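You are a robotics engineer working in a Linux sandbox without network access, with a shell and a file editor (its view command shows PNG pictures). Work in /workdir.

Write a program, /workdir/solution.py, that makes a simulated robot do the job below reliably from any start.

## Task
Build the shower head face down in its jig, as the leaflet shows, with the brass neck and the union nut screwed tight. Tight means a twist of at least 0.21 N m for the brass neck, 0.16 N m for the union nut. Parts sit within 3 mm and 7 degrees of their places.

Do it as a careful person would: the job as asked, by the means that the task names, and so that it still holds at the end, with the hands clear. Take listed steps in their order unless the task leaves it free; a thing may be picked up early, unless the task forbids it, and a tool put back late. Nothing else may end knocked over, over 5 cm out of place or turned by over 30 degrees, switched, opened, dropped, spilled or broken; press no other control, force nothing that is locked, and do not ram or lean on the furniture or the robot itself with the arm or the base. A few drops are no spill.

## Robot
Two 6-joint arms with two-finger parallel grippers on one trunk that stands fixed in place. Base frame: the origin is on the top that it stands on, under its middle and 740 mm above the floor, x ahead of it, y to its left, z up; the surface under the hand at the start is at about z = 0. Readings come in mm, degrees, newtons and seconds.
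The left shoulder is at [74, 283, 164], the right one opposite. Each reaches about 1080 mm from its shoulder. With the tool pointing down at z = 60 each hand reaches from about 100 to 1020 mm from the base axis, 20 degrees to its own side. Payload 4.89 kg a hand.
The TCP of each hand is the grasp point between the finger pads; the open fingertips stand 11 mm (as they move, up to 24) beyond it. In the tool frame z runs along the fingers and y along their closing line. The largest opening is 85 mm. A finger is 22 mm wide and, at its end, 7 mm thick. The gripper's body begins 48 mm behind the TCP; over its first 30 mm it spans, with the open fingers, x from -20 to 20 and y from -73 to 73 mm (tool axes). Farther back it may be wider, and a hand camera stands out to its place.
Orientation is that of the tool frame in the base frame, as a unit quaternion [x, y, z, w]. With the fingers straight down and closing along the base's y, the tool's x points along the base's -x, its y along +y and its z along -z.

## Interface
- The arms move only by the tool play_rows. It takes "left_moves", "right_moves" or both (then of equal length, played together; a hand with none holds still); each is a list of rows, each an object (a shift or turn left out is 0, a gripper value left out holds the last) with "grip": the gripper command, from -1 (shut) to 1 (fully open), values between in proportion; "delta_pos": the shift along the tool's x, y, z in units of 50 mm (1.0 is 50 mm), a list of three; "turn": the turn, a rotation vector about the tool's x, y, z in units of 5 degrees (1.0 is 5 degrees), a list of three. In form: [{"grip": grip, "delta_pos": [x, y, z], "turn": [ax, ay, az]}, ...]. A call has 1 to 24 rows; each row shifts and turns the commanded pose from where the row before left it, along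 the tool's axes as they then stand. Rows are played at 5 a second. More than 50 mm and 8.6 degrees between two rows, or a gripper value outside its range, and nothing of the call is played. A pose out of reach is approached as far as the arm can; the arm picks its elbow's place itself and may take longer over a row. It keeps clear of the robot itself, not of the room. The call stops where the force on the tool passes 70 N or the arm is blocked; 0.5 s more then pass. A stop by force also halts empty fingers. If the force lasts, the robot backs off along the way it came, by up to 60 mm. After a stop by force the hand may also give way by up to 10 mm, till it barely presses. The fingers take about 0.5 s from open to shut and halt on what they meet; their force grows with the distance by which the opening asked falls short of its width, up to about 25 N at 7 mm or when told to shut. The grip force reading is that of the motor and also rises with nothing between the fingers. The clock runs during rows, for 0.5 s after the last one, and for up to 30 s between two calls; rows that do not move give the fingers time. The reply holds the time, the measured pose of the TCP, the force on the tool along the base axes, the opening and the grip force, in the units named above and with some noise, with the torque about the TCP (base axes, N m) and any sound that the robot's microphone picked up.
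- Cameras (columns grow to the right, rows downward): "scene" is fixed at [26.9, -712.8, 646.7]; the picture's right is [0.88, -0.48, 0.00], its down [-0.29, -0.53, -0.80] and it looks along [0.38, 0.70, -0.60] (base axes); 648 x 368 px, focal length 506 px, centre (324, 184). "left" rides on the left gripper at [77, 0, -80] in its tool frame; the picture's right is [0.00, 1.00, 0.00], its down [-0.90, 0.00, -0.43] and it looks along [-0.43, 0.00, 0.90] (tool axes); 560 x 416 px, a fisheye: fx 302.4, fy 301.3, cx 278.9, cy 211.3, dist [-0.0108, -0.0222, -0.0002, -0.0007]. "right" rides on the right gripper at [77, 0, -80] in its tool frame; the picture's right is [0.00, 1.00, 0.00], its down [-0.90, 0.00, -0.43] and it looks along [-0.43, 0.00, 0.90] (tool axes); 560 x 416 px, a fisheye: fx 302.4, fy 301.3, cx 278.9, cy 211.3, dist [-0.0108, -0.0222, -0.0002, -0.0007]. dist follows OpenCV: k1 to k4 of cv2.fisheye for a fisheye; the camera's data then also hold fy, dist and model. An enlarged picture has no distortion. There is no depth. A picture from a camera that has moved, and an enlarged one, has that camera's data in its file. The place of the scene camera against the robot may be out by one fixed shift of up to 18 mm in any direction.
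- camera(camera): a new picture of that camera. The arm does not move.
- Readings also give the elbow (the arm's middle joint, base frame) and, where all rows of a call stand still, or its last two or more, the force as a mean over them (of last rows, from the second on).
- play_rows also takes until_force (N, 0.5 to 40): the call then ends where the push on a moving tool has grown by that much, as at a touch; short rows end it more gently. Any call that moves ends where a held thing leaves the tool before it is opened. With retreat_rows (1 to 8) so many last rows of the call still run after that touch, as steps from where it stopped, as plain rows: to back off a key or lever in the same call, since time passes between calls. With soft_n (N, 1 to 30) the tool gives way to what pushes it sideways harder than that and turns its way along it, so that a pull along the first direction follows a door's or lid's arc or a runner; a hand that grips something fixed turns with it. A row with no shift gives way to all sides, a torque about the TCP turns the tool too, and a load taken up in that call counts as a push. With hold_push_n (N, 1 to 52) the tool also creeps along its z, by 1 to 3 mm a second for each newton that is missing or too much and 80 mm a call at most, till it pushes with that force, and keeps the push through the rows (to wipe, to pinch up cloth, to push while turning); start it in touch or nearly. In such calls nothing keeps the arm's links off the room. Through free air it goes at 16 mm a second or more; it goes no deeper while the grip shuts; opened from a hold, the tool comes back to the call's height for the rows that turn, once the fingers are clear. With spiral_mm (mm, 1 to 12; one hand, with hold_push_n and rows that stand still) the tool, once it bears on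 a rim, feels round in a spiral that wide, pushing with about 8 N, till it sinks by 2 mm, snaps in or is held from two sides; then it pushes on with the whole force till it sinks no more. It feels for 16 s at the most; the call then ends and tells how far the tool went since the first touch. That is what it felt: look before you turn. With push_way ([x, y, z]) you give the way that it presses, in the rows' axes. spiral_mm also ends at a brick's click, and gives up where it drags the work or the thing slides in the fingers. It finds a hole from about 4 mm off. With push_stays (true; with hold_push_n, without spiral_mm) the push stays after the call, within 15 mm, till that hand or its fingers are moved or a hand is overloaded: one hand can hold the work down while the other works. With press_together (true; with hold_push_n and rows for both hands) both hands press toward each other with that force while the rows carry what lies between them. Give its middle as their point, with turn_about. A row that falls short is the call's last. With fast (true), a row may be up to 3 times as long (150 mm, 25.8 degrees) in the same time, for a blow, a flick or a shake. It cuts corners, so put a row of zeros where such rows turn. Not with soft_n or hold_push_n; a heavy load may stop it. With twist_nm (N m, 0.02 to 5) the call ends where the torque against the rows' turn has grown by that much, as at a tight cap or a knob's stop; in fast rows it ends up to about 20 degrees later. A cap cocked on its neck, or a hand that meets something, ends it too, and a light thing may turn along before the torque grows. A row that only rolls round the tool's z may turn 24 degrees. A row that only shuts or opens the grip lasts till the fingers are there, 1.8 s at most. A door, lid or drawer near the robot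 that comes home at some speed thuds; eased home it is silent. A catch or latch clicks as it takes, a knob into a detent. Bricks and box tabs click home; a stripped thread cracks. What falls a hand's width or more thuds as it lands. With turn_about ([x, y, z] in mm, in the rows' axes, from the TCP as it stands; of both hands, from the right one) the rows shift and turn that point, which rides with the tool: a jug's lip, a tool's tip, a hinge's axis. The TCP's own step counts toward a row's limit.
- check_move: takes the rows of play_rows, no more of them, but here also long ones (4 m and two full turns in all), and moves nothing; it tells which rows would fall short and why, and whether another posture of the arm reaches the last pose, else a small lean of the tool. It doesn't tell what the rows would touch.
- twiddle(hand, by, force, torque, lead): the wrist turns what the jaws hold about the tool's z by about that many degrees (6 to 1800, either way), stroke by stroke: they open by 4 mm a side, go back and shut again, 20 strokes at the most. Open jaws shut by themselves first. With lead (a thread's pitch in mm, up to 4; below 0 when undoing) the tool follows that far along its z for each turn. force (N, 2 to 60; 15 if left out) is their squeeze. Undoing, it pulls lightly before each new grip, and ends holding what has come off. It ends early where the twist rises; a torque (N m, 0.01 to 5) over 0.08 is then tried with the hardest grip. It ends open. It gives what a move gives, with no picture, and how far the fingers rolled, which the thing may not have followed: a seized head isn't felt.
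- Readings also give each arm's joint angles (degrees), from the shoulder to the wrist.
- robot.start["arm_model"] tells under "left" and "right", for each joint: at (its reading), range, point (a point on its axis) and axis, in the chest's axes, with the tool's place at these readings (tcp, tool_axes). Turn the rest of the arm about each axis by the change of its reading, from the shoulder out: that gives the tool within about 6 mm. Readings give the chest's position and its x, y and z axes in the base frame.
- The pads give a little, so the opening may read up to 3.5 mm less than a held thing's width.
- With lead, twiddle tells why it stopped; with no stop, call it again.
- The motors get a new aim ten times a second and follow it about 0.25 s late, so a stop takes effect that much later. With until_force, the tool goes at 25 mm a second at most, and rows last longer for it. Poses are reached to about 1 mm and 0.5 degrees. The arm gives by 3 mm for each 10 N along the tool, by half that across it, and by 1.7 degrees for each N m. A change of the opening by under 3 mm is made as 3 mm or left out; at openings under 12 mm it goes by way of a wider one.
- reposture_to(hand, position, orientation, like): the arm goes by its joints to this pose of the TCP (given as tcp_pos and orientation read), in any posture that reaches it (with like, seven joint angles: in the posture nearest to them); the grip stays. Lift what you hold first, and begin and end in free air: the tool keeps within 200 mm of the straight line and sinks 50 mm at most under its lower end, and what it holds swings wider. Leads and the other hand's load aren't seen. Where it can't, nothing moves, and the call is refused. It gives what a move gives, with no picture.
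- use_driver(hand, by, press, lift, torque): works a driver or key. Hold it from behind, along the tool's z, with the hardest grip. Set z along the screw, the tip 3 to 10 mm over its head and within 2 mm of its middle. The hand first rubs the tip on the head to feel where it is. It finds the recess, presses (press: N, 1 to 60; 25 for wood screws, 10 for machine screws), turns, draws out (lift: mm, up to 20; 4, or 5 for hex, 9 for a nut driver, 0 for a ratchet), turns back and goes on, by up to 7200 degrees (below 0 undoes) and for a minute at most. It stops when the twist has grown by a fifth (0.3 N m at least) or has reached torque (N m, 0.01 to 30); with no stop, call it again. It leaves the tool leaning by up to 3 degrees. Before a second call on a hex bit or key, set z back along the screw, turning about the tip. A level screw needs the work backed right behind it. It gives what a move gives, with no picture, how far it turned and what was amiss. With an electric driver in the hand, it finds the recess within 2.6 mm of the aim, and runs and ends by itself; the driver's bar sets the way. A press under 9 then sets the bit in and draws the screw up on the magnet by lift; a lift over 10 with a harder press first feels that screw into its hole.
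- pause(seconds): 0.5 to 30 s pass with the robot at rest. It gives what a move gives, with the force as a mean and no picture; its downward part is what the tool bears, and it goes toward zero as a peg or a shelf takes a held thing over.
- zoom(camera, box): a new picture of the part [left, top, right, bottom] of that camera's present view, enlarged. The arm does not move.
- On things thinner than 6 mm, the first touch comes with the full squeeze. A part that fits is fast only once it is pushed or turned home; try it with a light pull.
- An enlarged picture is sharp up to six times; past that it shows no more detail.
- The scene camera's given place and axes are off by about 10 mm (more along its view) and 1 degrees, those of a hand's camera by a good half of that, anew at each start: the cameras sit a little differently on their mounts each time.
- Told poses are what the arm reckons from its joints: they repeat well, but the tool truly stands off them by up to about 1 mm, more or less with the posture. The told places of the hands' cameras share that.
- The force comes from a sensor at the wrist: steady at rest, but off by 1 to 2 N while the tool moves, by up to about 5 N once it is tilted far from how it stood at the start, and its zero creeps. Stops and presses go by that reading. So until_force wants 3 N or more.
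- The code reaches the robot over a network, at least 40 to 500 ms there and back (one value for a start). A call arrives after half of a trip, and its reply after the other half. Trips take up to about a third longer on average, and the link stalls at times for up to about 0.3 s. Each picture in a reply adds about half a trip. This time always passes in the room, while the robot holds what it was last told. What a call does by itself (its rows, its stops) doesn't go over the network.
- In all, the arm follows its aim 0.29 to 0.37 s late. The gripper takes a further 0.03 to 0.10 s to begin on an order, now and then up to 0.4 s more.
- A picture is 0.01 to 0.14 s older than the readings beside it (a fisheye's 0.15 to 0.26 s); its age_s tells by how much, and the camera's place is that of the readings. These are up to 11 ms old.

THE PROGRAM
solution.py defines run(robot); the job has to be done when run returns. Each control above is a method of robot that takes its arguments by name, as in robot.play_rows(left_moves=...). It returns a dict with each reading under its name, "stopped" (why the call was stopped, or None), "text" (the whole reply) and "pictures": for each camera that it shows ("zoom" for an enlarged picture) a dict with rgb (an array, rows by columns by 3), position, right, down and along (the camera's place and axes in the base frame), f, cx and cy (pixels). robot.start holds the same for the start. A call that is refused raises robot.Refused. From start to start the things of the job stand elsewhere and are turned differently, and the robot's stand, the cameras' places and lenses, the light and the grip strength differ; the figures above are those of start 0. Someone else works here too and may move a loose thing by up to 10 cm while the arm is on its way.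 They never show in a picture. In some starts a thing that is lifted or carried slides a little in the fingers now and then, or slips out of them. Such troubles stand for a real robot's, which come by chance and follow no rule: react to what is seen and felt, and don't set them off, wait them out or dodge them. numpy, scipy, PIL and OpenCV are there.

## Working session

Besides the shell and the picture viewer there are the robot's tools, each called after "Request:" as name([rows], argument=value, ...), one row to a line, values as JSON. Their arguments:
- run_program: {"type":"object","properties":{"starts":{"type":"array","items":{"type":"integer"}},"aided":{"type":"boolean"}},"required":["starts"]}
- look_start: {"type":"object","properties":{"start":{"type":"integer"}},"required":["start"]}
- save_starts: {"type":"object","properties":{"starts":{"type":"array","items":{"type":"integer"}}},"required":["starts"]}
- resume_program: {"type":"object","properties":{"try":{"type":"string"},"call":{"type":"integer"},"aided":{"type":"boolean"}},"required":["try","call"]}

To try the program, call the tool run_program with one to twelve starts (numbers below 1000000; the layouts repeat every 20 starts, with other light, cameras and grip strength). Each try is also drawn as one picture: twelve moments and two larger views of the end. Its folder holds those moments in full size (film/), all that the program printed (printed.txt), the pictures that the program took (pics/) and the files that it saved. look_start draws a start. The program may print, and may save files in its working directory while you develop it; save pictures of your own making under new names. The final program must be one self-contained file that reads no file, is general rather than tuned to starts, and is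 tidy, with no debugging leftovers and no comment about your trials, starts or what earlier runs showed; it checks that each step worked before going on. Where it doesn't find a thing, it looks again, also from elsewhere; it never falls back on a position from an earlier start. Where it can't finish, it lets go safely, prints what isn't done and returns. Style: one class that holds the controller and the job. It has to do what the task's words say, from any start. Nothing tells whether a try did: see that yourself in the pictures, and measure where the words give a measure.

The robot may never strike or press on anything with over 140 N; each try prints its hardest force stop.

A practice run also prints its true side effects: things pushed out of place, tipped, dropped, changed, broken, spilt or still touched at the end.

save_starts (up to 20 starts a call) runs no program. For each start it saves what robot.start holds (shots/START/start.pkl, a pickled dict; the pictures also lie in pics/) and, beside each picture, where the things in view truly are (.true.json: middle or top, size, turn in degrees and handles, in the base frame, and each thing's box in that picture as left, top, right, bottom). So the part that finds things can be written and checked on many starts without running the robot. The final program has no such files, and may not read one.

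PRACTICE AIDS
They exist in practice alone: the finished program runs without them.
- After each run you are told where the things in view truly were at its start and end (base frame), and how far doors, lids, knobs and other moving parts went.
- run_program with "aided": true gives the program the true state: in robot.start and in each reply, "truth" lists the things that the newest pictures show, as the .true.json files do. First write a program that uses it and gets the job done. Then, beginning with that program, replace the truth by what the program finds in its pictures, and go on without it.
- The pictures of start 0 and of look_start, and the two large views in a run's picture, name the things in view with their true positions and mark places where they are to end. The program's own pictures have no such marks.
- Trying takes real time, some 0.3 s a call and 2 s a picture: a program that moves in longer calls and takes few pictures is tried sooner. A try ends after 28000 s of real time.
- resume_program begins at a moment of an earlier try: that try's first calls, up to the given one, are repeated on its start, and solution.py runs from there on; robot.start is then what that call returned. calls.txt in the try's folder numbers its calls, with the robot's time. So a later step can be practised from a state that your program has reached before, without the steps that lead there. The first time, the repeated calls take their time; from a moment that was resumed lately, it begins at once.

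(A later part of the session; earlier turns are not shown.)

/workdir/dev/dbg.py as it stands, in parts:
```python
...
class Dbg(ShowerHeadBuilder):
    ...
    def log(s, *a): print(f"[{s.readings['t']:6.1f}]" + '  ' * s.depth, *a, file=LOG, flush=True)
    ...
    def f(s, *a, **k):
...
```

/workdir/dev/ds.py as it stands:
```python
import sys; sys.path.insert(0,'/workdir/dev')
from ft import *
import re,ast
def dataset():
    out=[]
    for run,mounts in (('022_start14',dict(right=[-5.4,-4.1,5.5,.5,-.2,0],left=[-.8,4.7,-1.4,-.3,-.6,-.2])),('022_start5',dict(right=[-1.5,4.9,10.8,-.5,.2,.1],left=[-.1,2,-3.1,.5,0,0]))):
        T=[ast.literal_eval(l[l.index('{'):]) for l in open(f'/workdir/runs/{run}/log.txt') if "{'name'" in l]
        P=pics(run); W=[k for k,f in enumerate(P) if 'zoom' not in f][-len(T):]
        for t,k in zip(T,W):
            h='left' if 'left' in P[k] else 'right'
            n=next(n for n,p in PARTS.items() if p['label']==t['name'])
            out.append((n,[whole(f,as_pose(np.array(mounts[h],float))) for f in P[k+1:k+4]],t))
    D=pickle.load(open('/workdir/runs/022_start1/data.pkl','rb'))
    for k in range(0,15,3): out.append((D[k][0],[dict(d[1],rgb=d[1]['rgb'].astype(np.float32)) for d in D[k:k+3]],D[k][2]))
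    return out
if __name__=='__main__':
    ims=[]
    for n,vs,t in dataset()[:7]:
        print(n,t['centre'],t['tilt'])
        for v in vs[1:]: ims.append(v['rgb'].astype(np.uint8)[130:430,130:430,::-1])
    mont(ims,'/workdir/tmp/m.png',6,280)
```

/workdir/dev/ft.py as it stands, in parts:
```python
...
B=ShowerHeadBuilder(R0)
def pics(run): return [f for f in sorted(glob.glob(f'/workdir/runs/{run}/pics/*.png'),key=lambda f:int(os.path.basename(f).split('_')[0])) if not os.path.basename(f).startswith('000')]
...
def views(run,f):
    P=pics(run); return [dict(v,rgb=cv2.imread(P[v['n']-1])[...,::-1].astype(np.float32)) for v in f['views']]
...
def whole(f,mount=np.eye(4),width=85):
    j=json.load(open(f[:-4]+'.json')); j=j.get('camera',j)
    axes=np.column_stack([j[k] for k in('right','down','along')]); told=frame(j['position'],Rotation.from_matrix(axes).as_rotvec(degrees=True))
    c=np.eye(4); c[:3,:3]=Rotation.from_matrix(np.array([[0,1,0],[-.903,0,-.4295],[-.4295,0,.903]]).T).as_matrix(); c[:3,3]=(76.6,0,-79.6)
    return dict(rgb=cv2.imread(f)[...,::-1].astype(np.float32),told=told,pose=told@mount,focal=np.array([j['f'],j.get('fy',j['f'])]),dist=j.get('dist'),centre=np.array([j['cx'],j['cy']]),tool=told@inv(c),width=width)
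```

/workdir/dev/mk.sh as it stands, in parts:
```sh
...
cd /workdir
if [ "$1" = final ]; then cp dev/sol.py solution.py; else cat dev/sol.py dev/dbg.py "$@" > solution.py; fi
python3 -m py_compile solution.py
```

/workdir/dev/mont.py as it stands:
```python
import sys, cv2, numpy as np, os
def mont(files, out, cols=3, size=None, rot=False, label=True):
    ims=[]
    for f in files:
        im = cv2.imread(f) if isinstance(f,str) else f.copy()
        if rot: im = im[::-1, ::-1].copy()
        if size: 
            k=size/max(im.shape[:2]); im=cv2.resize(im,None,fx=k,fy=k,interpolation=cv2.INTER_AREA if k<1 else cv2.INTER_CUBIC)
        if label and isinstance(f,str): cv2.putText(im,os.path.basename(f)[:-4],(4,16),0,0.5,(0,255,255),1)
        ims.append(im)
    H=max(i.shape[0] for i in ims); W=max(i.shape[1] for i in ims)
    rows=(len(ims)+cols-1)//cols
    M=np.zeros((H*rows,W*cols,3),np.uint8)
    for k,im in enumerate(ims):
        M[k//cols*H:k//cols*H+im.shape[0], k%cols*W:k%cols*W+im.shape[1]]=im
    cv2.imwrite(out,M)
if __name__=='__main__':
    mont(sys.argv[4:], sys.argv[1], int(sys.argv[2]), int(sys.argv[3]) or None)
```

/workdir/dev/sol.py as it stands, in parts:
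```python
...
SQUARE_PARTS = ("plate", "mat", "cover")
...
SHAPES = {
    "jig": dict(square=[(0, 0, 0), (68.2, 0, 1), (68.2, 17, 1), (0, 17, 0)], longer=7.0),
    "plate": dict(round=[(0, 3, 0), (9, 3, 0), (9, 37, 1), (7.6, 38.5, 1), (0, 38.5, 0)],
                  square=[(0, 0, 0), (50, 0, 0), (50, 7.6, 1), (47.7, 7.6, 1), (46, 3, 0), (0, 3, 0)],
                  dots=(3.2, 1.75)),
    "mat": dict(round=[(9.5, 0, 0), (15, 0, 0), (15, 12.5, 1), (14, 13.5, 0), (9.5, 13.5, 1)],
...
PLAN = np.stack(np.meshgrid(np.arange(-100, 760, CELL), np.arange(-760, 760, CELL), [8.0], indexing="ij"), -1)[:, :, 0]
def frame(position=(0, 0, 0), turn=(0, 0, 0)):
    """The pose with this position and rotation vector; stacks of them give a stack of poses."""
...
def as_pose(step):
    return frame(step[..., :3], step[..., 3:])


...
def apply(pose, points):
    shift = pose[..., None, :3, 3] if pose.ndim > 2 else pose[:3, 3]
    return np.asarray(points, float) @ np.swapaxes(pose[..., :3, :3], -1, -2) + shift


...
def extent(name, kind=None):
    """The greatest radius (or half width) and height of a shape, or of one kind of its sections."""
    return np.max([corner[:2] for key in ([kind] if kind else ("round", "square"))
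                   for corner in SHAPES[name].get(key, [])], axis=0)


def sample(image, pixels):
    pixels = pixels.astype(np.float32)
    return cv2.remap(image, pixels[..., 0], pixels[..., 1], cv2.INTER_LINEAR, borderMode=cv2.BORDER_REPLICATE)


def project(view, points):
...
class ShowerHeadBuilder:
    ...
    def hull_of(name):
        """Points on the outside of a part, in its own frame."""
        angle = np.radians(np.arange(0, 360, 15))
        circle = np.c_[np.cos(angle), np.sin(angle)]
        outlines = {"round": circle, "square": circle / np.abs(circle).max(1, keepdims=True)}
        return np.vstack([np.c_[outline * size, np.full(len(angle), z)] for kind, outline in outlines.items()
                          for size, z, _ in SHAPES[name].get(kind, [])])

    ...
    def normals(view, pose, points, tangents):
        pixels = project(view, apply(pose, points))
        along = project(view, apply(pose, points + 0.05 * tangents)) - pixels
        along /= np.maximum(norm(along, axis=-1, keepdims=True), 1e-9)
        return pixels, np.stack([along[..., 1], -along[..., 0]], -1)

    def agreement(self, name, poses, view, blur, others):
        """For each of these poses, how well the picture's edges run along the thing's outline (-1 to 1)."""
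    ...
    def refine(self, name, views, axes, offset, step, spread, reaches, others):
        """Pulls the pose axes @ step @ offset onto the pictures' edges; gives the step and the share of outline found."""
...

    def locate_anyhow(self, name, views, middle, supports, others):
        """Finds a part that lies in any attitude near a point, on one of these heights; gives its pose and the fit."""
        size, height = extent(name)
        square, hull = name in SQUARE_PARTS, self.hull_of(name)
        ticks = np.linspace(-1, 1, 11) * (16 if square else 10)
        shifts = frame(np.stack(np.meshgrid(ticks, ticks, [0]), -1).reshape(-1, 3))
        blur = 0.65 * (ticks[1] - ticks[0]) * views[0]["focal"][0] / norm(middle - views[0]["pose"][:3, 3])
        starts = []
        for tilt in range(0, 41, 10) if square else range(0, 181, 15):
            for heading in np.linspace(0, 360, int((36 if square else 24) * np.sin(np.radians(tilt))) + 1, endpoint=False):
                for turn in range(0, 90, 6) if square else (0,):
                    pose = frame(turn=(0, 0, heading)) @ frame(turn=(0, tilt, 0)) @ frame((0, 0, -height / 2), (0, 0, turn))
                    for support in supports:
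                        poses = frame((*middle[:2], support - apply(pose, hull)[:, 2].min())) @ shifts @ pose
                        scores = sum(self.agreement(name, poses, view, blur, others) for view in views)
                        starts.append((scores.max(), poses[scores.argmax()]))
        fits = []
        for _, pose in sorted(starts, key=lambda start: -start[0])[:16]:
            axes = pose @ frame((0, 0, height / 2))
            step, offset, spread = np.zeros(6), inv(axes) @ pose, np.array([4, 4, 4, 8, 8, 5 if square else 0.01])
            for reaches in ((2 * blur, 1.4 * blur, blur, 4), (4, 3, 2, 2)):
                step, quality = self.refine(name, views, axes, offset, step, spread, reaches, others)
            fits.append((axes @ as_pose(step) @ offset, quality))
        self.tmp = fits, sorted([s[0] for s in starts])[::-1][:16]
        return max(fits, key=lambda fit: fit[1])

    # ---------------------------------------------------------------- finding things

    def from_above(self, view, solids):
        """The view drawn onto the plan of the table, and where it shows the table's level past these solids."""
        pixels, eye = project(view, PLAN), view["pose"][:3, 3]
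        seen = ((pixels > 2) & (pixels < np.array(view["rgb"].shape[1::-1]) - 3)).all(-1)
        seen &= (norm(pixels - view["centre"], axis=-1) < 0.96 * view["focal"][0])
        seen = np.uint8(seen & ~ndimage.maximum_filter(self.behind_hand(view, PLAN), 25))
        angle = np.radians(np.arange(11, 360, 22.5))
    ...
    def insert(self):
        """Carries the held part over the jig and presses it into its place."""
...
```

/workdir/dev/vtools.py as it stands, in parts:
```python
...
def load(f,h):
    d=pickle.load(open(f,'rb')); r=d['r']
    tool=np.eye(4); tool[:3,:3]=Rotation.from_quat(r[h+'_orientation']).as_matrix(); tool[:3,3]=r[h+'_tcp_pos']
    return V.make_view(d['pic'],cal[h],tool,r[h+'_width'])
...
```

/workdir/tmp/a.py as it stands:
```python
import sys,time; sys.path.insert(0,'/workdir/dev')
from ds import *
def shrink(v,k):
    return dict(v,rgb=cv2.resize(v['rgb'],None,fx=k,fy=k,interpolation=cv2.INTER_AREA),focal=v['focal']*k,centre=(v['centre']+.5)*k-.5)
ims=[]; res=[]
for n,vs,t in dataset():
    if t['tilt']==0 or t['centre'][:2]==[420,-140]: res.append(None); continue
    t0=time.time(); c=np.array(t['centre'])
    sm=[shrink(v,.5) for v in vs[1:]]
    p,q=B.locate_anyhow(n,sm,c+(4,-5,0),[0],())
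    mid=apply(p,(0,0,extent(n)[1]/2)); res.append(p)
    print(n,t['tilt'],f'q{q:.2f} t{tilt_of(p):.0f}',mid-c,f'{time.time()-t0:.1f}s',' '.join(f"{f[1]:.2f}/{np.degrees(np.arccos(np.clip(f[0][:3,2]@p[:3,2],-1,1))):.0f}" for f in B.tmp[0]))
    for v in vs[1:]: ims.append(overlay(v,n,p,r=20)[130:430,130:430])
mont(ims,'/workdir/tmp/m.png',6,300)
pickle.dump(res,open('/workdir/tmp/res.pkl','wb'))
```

View /workdir/tmp/m.png

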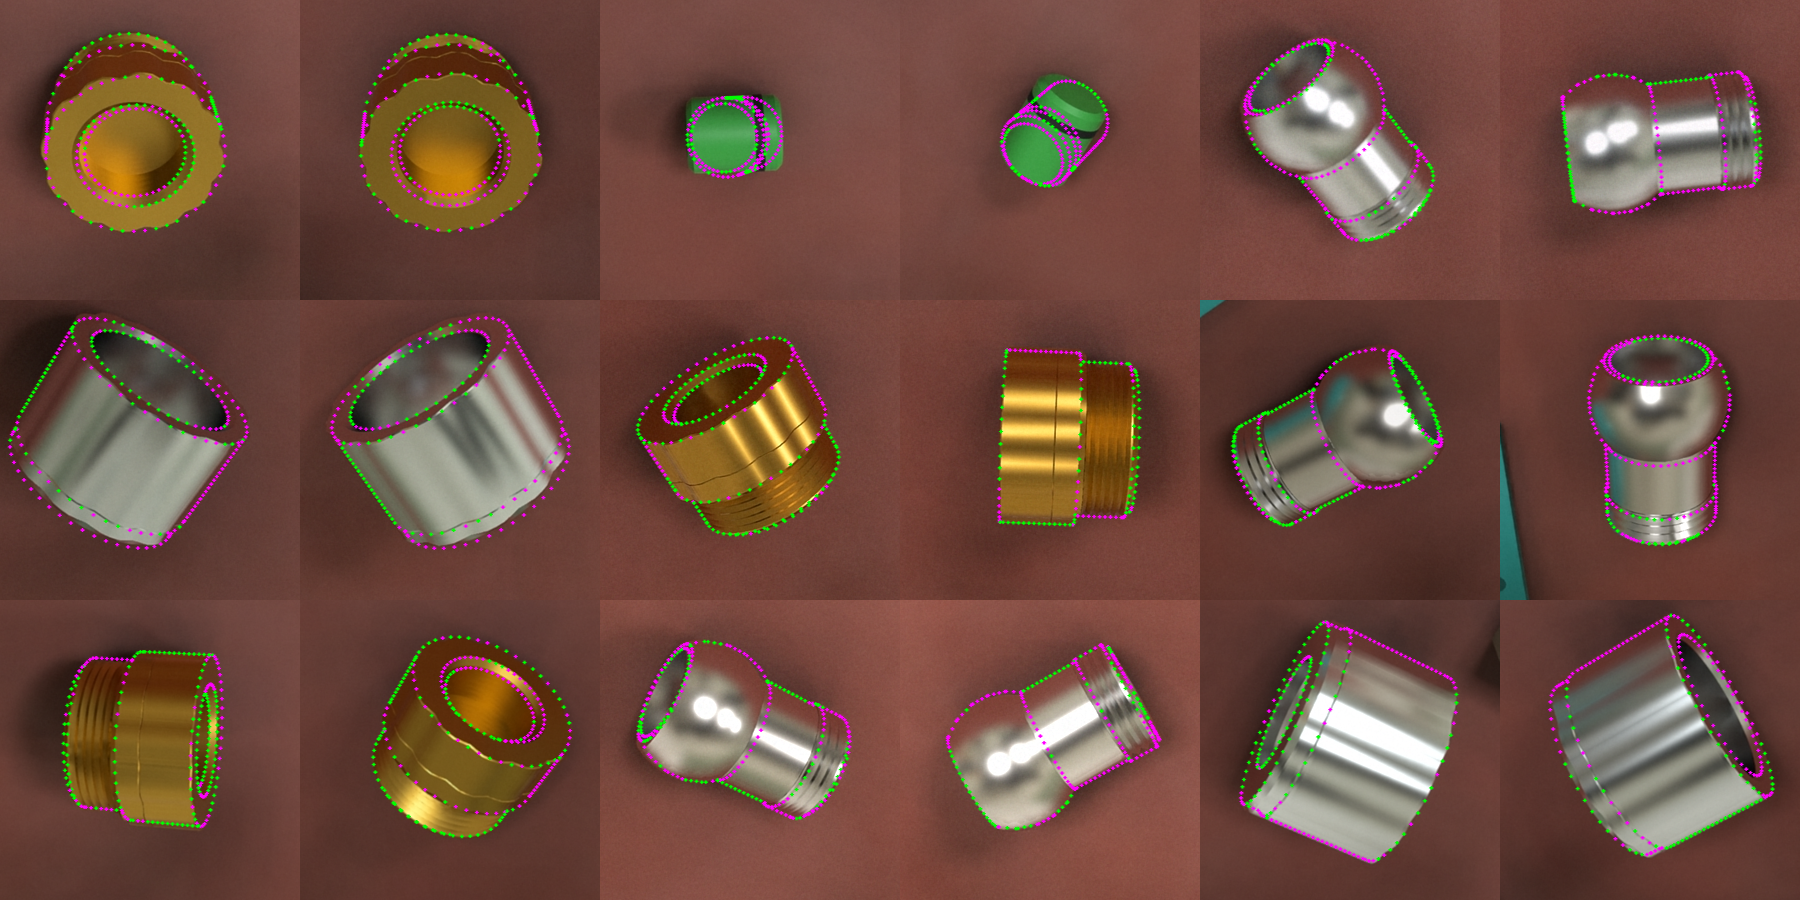

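```bash
cd /workdir; python3 - <<'E'
s=open('dev/sol.py').read()
old=s[s.index('    def locate_anyhow('):s.index('    # ---------------------------------------------------------------- finding things')]
new='''    def locate_anyhow(self, name, views, middle, supports, others):
        """Finds a part that lies in any attitude near a point, on one of these heights; gives its pose and the fit."""
        square, hull, centre = name in SQUARE_PARTS, self.hull_of(name), frame((0, 0, extent(name)[1] / 2))
        pixel = norm(middle - views[0]["pose"][:3, 3]) / views[0]["focal"][0]
        poses = []
        for tilt in range(0, 41, 10) if square else range(0, 181, 15):
            for heading in np.linspace(0, 360, int((36 if square else 30) * np.sin(np.radians(tilt))) + 1, endpoint=False):
                for turn in range(0, 90, 6) if square else (0,):
                    pose = frame(turn=(0, 0, heading)) @ frame(turn=(0, tilt, 0)) @ frame(turn=(0, 0, turn)) @ inv(centre)
                    poses += [frame((*middle[:2], support - apply(pose, hull)[:, 2].min())) @ pose for support in supports]
        for ticks, layers, kept in ((np.linspace(-10, 10, 11), [0], 90), (np.linspace(-1.6, 1.6, 5), [-1, 0, 1], 24)):
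            shifts = frame(np.stack(np.meshgrid(ticks, ticks, layers), -1).reshape(-1, 3) * (1.6 if square else 1))
            blur, tried = 0.65 * norm(shifts[len(layers)] - shifts[0]) / pixel, []
            for pose in poses:
                scores = sum(self.agreement(name, shifts @ pose, view, blur, others) for view in views)
                tried.append((scores.max(), shifts[scores.argmax()] @ pose))
            poses = [pose for _, pose in sorted(tried, key=lambda trial: -trial[0])[:kept]]
        fits = []
        for pose in poses:
            step, spread = np.zeros(6), np.array([4, 4, 4, 8, 8, 5 if square else 0.01])
            for reaches in ((2 / pixel, 1.3 / pixel, 4), (4, 3, 2, 2)):
                step, quality = self.refine(name, views, pose @ centre, inv(centre), step, spread, reaches, others)
            fits.append((pose @ centre @ as_pose(step) @ inv(centre), quality))
        self.tmp = sorted(fits, key=lambda f: -f[1])[:12],
        return max(fits, key=lambda fit: fit[1])

'''
s=s.replace(old,new)
open('dev/sol.py','w').write(s)
E
cat > tmp/b.py <<'E'
import sys,time; sys.path.insert(0,'/workdir/dev')
from ds import *
res=pickle.load(open('/workdir/tmp/res.pkl','rb'))
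# unrolled edge strength along the axis: for each (r,z) mean gradient along projected visible ring
out=[]
for name in ('neck','limiter','ball','nut'):
    R,H=extent(name); rs=np.arange(0,R+3,.15); zs=np.arange(-2,H+2,.15); acc=np.zeros((len(zs),len(rs))); cnt=0
    for (n,vs,t),p in zip(dataset(),res):
        if n!=name or p is None: continue
        for v in vs[1:]:
            g=cv2.GaussianBlur(np.log(v['rgb']+20),(0,0),.8); gx=cv2.Sobel(g,-1,1,0); gy=cv2.Sobel(g,-1,0,1)
            eye=apply(inv(p),v['pose'][:3,3]); a0=np.arctan2(eye[1],eye[0])
            for a in a0+np.radians(np.arange(-70,71,5)):
                P=np.stack(np.broadcast_arrays(rs*np.cos(a),rs*np.sin(a),zs[:,None]),-1); T=np.array([-np.sin(a),np.cos(a),0])
                px,nn=B.normals(v,p,P.reshape(-1,3),T); px=px.reshape(*P.shape[:2],2); nn=nn.reshape(px.shape)
                acc+=np.minimum(norm(sample(gx,px)*nn[...,:1]+sample(gy,px)*nn[...,1:],axis=-1),.8); cnt+=1
    im=cv2.applyColorMap(np.uint8(acc/acc.max()*255),cv2.COLORMAP_INFERNO); im=cv2.resize(im,None,fx=2,fy=2)
    for r,z,sh in SHAPES[name]['round']: cv2.circle(im,(int(r/.15*2),int((z+2)/.15*2)),3,(0,255,0) if sh else (255,128,0),1)
    out.append(im[::-1].copy())
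mont(out,'/workdir/tmp/n.png',4)
E
python3 tmp/a.py; python3 tmp/b.py
```

```text
neck 180 q0.59 t178 [-0.7 -0.8 -0.4] 3.8s 0.59/0 0.58/0 0.58/0 0.58/0 0.58/0 0.58/0 0.55/3 0.54/4 0.54/3 0.42/24 0.40/26 0.39/25
limiter 90 q0.73 t90 [-0.  -0.2 -0.4] 3.4s 0.73/0 0.73/0 0.72/1 0.72/0 0.54/176 0.46/93 0.45/107 0.45/111 0.44/61 0.43/92 0.43/107 0.43/89
ball 95 q0.47 t97 [ 0.4  0.3 -0.5] 4.3s 0.47/0 0.46/4 0.41/6 0.34/9 0.33/14 0.30/118 0.29/24 0.29/90 0.27/46 0.27/60 0.26/93 0.25/148
nut 90 q0.52 t88 [ 0.9 -0.2 -0.5] 3.1s 0.52/0 0.38/72 0.36/74 0.35/93 0.35/85 0.33/85 0.32/79 0.32/96 0.32/64 0.32/99 0.32/83 0.32/92
neck 90 q0.67 t91 [0.2 0.6 0.7] 4.0s 0.67/0 0.65/1 0.44/6 0.38/179 0.32/84 0.31/101 0.31/116 0.31/94 0.30/67 0.30/55 0.29/91 0.29/97
ball 95 q0.53 t95 [ 1.2  0.2 -1.4] 4.7s 0.53/0 0.51/2 0.49/3 0.41/25 0.38/14 0.36/177 0.35/11 0.35/90 0.34/89 0.33/92 0.33/28 0.32/34
neck 103 q0.65 t103 [ 0.6 -0.2 -0.5] 3.9s 0.65/0 0.64/0 0.64/0 0.45/5 0.37/8 0.37/9 0.36/13 0.34/178 0.34/169 0.33/65 0.31/46 0.30/92
ball 95 q0.53 t92 [-0.2 -0.2 -0.9] 4.7s 0.53/0 0.39/7 0.34/7 0.32/93 0.32/32 0.31/137 0.31/172 0.31/44 0.30/91 0.30/152 0.30/16 0.29/19
nut 90 q0.57 t90 [-0.3  0.1  0.7] 3.1s 0.57/0 0.55/0 0.46/179 0.42/168 0.32/67 0.30/83 0.30/89 0.29/98 0.28/99 0.27/99 0.27/87 0.26/90
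```

View /workdir/tmp/n.png

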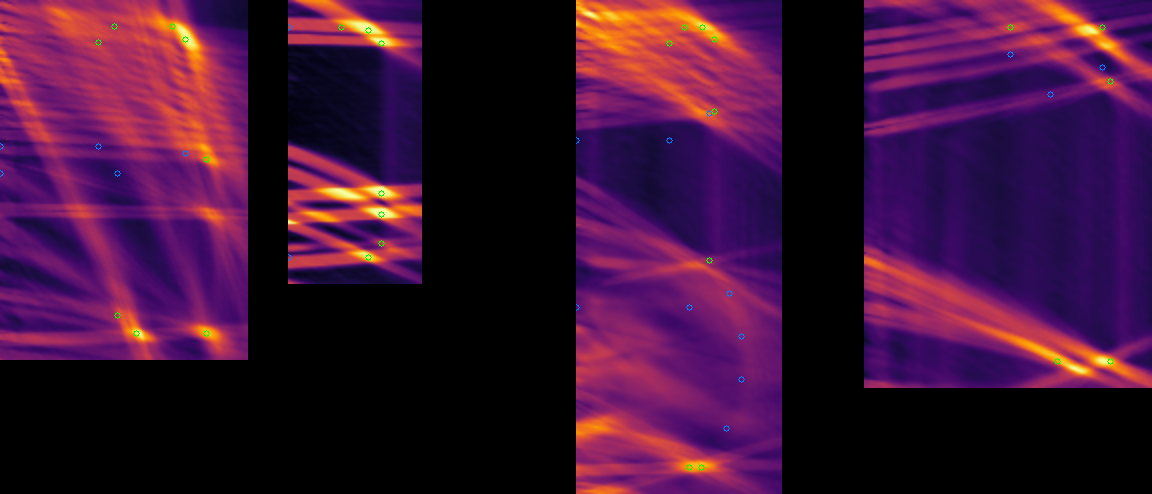

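```bash
cd /workdir; sed -n 66,76p runs/022_start5/log.txt | cut -c1-200; cat > tmp/b.py <<'E'
import sys,time; sys.path.insert(0,'/workdir/dev')
from ft import *
for run in ('022_start5','021_start2'):
    T={int(l.split()[0]):l.split()[1] for l in open(f'/workdir/runs/{run}/calls.txt')}
    for f in pics(run):
        if 'zoom' in f: continue
        v=whole(f); rgb=v['rgb']; g=(rgb[...,1]>1.35*rgb[...,0])&(rgb[...,1]>1.35*rgb[...,2])&(rgb[...,1]>40)
        if g.sum()<6: continue
        px=project(v,PLAN); s=cv2.GaussianBlur(sample(np.float32(g),px),(0,0),2)*((px>0)&(px<(559,415))).all(-1)
        c=np.unravel_index(s.argmax(),s.shape); k=int(os.path.basename(f).split('_')[0]); print(run,os.path.basename(f),T.get(k),PLAN[c][:2])
E
python3 tmp/b.py | tail -32
```

```text
[ 178.2] {'name': 'brass neck', 'centre': [386.0, 110.0, 16.0], 'size': [32.0, 32.0, 23.0], 'yaw': -32.0, 'tilt': 90, 'foot_top_z': [-4.0, 36.0]}
[ 178.2] take left limiter
[ 190.8]   fit#194 limiter q0.80 [ 463.4 -110.5    0.3] h-0.0 t0.1 d [-2.6 -3.1  0.3] TRUE [463.0, -110.0, 9.0] z[0.0, 17.0] y-138.0 t0
[ 194.7]   play_rows {'until_force': 4} tcp[ 463.4 -109.8   35.3] F [-0.2, 0.9, 0.3] M [-0.14, -0.01, 0.02] w 35.7 
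[ 197.0]   fit#195 limiter q0.73 [ 463.2 -109.8   19.8] h-0.0 t0.2 d [ 0.1  0.7 -0.1] TRUE [462.0, -110.0, 28.0] z[20.0, 37.0] y-137.0 t0
[ 197.0]   -> w14.1 held [  0.2   0.1 -35.1   0.4  -0.  -15.1] lean0 head15
[ 208.1] play_rows {'until_force': 4} [ 468.4 -117.9    9.2] h113.8 t67.9 F [-0.6, 0.9, 1.0] M [0.02, 0.02, -0.07] w 14.1 
[ 229.6] {'name': 'flow limiter', 'centre': [420.0, -140.0, 7.0], 'size': [14.0, 14.0, 17.0], 'yaw': -171.0, 'tilt': 90, 'foot_top_z': [-2.0, 16.0]}
[ 229.6] take right ball
[ 235.2]   fit#196 ball q0.61 [ 255.9 -141.7   -1. ] h-0.0 t0.1 d [-2.9 -2.2 -1. ] TRUE [255.0, -142.0, 17.0] z[0.0, 33.0] y37.0 t0
[ 239.0]   play_rows {'until_force': 4} tcp[ 255.7 -141.1   40.5] F [0.0, 0.5, 0.3] M [-0.08, 0.01, 0.02] w 42.0 
021_start2 022_right.png 36.0 [ 146. -238.]
021_start2 025_right.png 43.6 [ 148. -238.]
021_start2 066_left.png 94.4 [526. -16.]
021_start2 080_left.png 102.8 [ 128. -238.]
021_start2 092_left.png 119.8 [592. -66.]
021_start2 103_left.png 137.1 [ 128. -244.]
021_start2 107_right.png 144.8 [536.  38.]
021_start2 110_right.png 147.3 [ 146. -240.]
021_start2 114_right.png 160.2 [ 144. -238.]
021_start2 118_right.png 164.2 [ 144. -242.]
021_start2 353_right.png 541.6 [ 206. -156.]
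021_start2 363_right.png 547.5 [ 208. -150.]
021_start2 373_right.png 554.4 [ 194. -156.]
021_start2 383_right.png 562.5 [ 204. -156.]
021_start2 394_right.png 569.5 [ 204. -160.]
021_start2 404_right.png 575.4 [ 202. -158.]
021_start2 414_right.png 582.1 [ 202. -162.]
021_start2 424_left.png 592.5 [528. -18.]
021_start2 434_left.png 599.9 [ 188. -154.]
021_start2 445_left.png 604.9 [592. -68.]
021_start2 455_left.png 613.7 [ 188. -158.]
021_start2 473_right.png 627.5 [ 206. -156.]
021_start2 484_right.png 633.8 [ 208. -150.]
021_start2 495_right.png 640.6 [ 194. -156.]
021_start2 505_right.png 647.9 [ 204. -156.]
021_start2 515_right.png 654.4 [ 204. -160.]
021_start2 526_right.png 660.8 [ 200. -158.]
021_start2 536_right.png 667.6 [ 202. -162.]
021_start2 546_left.png None [528. -18.]
021_start2 556_left.png None [ 188. -154.]
021_start2 566_left.png None [592. -66.]
021_start2 576_left.png None [ 188. -158.]
```

```bash
cd /workdir; for r in 019_start1 021_start0 021_start2 021_start4 021_start6 021_start9 021_start18; do echo "== $r"; awk '/inspect/{f=1} f&&/fit#/&&!/jig/{print; f=0}' runs/$r/log.txt | sed 's/  */ /g; s/ d \[[^]]*\]//' | cut -c9-110; done
```

```text
== 019_start1
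 fit#102 plate q0.78 [330. -0.2 11.6] h0.1 t0.1 TRUE [330.0, -1.0, 31.0] z[12.0, 51.0] y180.0 t0
 fit#111 mat q0.87 [329.7 0.8 14.5] h0.4 t0.1 TRUE [330.0, 0.0, 22.0] z[15.0, 29.0] y90.0 t0
 fit#120 cover q0.76 [330. 0.5 19.9] h0.1 t0.1 TRUE [330.0, 0.0, 31.0] z[20.0, 42.0] y0.0 t0
 fit#127 neck q0.69 [330.2 0.9 46.3] h0.3 t1.0 TRUE [330.0, 0.0, 58.0] z[46.0, 69.0] y117.0 t0
 fit#131 neck q0.70 [329.9 0.4 41.7] h0.3 t0.6 TRUE [330.0, 0.0, 53.0] z[42.0, 65.0] y106.0 t0
 fit#140 limiter q0.77 [329.2 0.1 55.6] h0.3 t1.1 TRUE [330.0, 0.0, 64.0] z[56.0, 73.0] y-19.0 t0
 fit#147 ball q0.65 [330.1 0.4 64.5] h0.3 t0.3 TRUE [330.0, 0.0, 81.0] z[65.0, 98.0] y150.0 t0
 fit#154 nut q0.75 [329.7 -0.4 62. ] h0.3 t0.9 TRUE [330.0, 0.0, 74.0] z[62.0, 87.0] y-100.0 t0
 fit#158 nut q0.68 [329.1 0.5 57. ] h0.3 t1.5 TRUE [330.0, 0.0, 70.0] z[57.0, 82.0] y-100.0 t0
 fit#165 strainer q0.72 [329.4 -0.2 90.6] h0.3 t0.1 TRUE [330.0, -1.0, 101.0] z[91.0, 111.0] y85.0 t0
== 021_start0
 fit#128 plate q0.79 [329.9 -0.2 11.5] h0.1 t0.0 TRUE [330.0, 0.0, 31.0] z[12.0, 51.0] y90.0 t0
 fit#135 mat q0.89 [330.9 -0. 14.5] h0.1 t0.2 TRUE [330.0, 0.0, 22.0] z[15.0, 29.0] y90.0 t0
 fit#142 cover q0.69 [330.2 -0.3 19.9] h-3.7 t0.2 TRUE [330.0, 0.0, 31.0] z[20.0, 42.0] y-4.0 t0
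 fit#149 neck q0.71 [331.1 0.1 46. ] h0.0 t1.0 TRUE [331.0, 0.0, 58.0] z[46.0, 69.0] y40.0 t0
 fit#153 neck q0.72 [330.6 0.2 41.6] h0.0 t0.9 TRUE [330.0, 0.0, 53.0] z[42.0, 65.0] y33.0 t0
 fit#160 limiter q0.81 [330.3 -0.2 55.4] h0.0 t0.5 TRUE [330.0, 0.0, 64.0] z[56.0, 73.0] y153.0 t0
 fit#167 ball q0.67 [330.2 -0.2 64.5] h0.0 t0.4 TRUE [330.0, 0.0, 81.0] z[65.0, 98.0] y51.0 t0
 fit#174 nut q0.73 [331. -0.6 61.7] h0.0 t1.6 TRUE [330.0, 0.0, 74.0] z[62.0, 87.0] y-127.0 t0
 fit#178 nut q0.76 [330. -0.3 56.8] h0.0 t1.1 TRUE [330.0, 0.0, 70.0] z[57.0, 82.0] y-129.0 t0
 fit#185 strainer q0.71 [330.1 -0.3 90.4] h0.0 t0.1 TRUE [330.0, 0.0, 101.0] z[91.0, 111.0] y-117.0 t0
== 021_start2
 fit#136 plate q0.79 [180.2 51.2 11.5] h-0.7 t0.0 TRUE [180.0, 50.0, 31.0] z[12.0, 51.0] y-90.0 t0
 fit#143 mat q0.89 [180.7 51. 14.6] h-0.2 t0.1 TRUE [181.0, 49.0, 22.0] z[15.0, 29.0] y0.0 t0
 fit#152 cover q0.74 [180.6 51.4 19.9] h-0.3 t0.1 TRUE [181.0, 50.0, 31.0] z[20.0, 42.0] y0.0 t0
 fit#159 neck q0.57 [180.2 51.8 45.8] h-0.3 t0.6 TRUE [180.0, 50.0, 58.0] z[46.0, 69.0] y-151.0 t0
 fit#163 neck q0.63 [179.9 51.6 41.6] h-0.3 t0.6 TRUE [180.0, 50.0, 54.0] z[42.0, 65.0] y-158.0 t0
== 021_start4
 fit#200 plate q0.72 [330. 0.3 11.4] h0.1 t0.1 TRUE [330.0, 0.0, 31.0] z[12.0, 51.0] y-180.0 t0
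 fit#207 mat q0.89 [330.1 1.1 14.6] h-0.1 t0.1 TRUE [330.0, 1.0, 22.0] z[15.0, 29.0] y90.0 t0
 fit#214 cover q0.65 [329.4 0.6 19.6] h0.4 t0.2 TRUE [330.0, 0.0, 31.0] z[20.0, 42.0] y90.0 t0
 fit#221 neck q0.66 [330.7 1.3 45.9] h-0.0 t1.1 TRUE [331.0, 1.0, 58.0] z[46.0, 69.0] y31.0 t0
 fit#225 neck q0.70 [329.8 1. 41.5] h-0.0 t1.3 TRUE [330.0, 0.0, 53.0] z[42.0, 65.0] y18.0 t0
 fit#232 limiter q0.76 [329.7 0.6 55.2] h-0.0 t0.2 TRUE [330.0, 0.0, 64.0] z[56.0, 73.0] y-45.0 t0
 fit#241 ball q0.56 [328.9 0.8 64.3] h-0.0 t0.7 TRUE [329.0, 0.0, 81.0] z[65.0, 98.0] y20.0 t0
 fit#293 nut q0.69 [328.9 0.7 61.4] h-0.0 t1.4 TRUE [330.0, 0.0, 74.0] z[62.0, 87.0] y60.0 t0
 fit#297 nut q0.74 [329.1 0.7 56.7] h-0.0 t1.2 TRUE [330.0, 0.0, 70.0] z[57.0, 82.0] y58.0 t0
 fit#304 strainer q0.74 [329.8 0.5 90.5] h-0.0 t0.1 TRUE [330.0, 0.0, 101.0] z[91.0, 111.0] y-80.0 t0
== 021_start6
 fit#168 plate q0.74 [280.5 49. 11.6] h-0.6 t0.1 TRUE [281.0, 50.0, 31.0] z[12.0, 51.0] y90.0 t0
 fit#175 mat q0.87 [280.4 48.4 14.6] h0.1 t0.1 TRUE [280.0, 49.0, 22.0] z[15.0, 29.0] y0.0 t0
 fit#185 cover q0.71 [279.9 48.8 19.8] h0.1 t0.1 TRUE [280.0, 50.0, 31.0] z[20.0, 42.0] y-179.0 t0
 fit#192 neck q0.63 [280.7 50. 46. ] h-0.3 t1.0 TRUE [280.0, 51.0, 58.0] z[46.0, 69.0] y117.0 t0
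 fit#196 neck q0.72 [280.1 49.6 41.6] h-0.3 t1.2 TRUE [280.0, 50.0, 53.0] z[42.0, 65.0] y107.0 t0
 fit#233 limiter q0.75 [280.1 48.9 55.3] h-0.3 t0.4 TRUE [280.0, 50.0, 64.0] z[56.0, 73.0] y-33.0 t0
 fit#240 ball q0.62 [280.5 48.9 64.4] h-0.3 t0.5 TRUE [281.0, 49.0, 81.0] z[65.0, 98.0] y-146.0 t0
 fit#247 nut q0.71 [279.3 49.2 61.4] h-0.3 t1.2 TRUE [280.0, 50.0, 74.0] z[62.0, 87.0] y27.0 t0
 fit#251 nut q0.67 [281.4 49.2 57.2] h-0.3 t2.8 TRUE [280.0, 50.0, 70.0] z[57.0, 82.0] y29.0 t0
 fit#258 strainer q0.74 [281. 49.1 90.5] h-0.3 t0.2 TRUE [281.0, 50.0, 101.0] z[91.0, 111.0] y-120.0 t
== 021_start9
 fit#131 plate q0.71 [330.5 -50.5 11.4] h0.0 t0.1 TRUE [330.0, -50.0, 31.0] z[12.0, 51.0] y-90.0 t0
 fit#138 mat q0.88 [331.5 -49.7 14.6] h-0.6 t0.1 TRUE [331.0, -49.0, 22.0] z[15.0, 29.0] y0.0 t0
 fit#145 cover q0.67 [330.4 -50.6 19.8] h0.0 t0.0 TRUE [330.0, -50.0, 31.0] z[20.0, 42.0] y90.0 t0
 fit#152 neck q0.71 [330.4 -49.5 46. ] h-0.3 t1.1 TRUE [330.0, -49.0, 58.0] z[46.0, 69.0] y115.0 t0
 fit#156 neck q0.67 [330.9 -50.2 41.5] h-0.3 t1.2 TRUE [330.0, -50.0, 54.0] z[42.0, 65.0] y110.0 t0
 fit#163 limiter q0.83 [330.4 -50. 55.4] h-0.3 t0.1 TRUE [330.0, -50.0, 64.0] z[56.0, 73.0] y-24.0 t0
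 fit#172 ball q0.62 [329.6 -49.5 64.6] h-0.3 t0.6 TRUE [329.0, -50.0, 81.0] z[65.0, 98.0] y124.0 t0
 fit#179 nut q0.73 [329.8 -50.4 61.4] h-0.3 t1.1 TRUE [330.0, -50.0, 74.0] z[62.0, 87.0] y66.0 t0
 fit#183 nut q0.82 [330.2 -49.6 57. ] h-0.3 t1.5 TRUE [330.0, -50.0, 70.0] z[57.0, 82.0] y63.0 t0
 fit#190 strainer q0.78 [330.2 -49.8 90.5] h-0.3 t0.1 TRUE [330.0, -50.0, 101.0] z[91.0, 111.0] y-43.0
== 021_start18
 fit#143 plate q0.80 [ 279.6 -100.1 11.5] h0.3 t0.0 TRUE [280.0, -101.0, 31.0] z[12.0, 51.0] y90.0 t0
 fit#152 mat q0.86 [279. -99.6 14.4] h-0.0 t0.1 TRUE [279.0, -100.0, 22.0] z[15.0, 29.0] y-90.0 t0
 fit#159 cover q0.72 [ 279.7 -100.1 19.7] h1.0 t0.3 TRUE [280.0, -101.0, 31.0] z[20.0, 42.0] y91.0 t0
 fit#166 neck q0.67 [280.4 -98.9 46. ] h0.4 t0.9 TRUE [280.0, -100.0, 58.0] z[46.0, 69.0] y-145.0 t0
 fit#170 neck q0.62 [280.3 -99.4 41.4] h0.4 t0.5 TRUE [280.0, -100.0, 53.0] z[42.0, 65.0] y-159.0 t0
 fit#177 limiter q0.71 [280.2 -99. 55.2] h0.4 t0.7 TRUE [280.0, -100.0, 64.0] z[56.0, 73.0] y-160.0 t0
 fit#184 ball q0.67 [279.4 -99.7 64.5] h0.4 t0.7 TRUE [279.0, -100.0, 81.0] z[65.0, 98.0] y84.0 t0
 fit#191 nut q0.69 [279.3 -99.7 61.5] h0.4 t1.5 TRUE [280.0, -100.0, 74.0] z[62.0, 87.0] y61.0 t0
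 fit#195 nut q0.74 [279.7 -99.9 56.9] h0.4 t1.1 TRUE [280.0, -100.0, 70.0] z[57.0, 82.0] y60.0 t0
 fit#202 strainer q0.73 [279.4 -99.7 90.7] h0.4 t0.5 TRUE [279.0, -100.0, 101.0] z[91.0, 111.0] y-40.0
```

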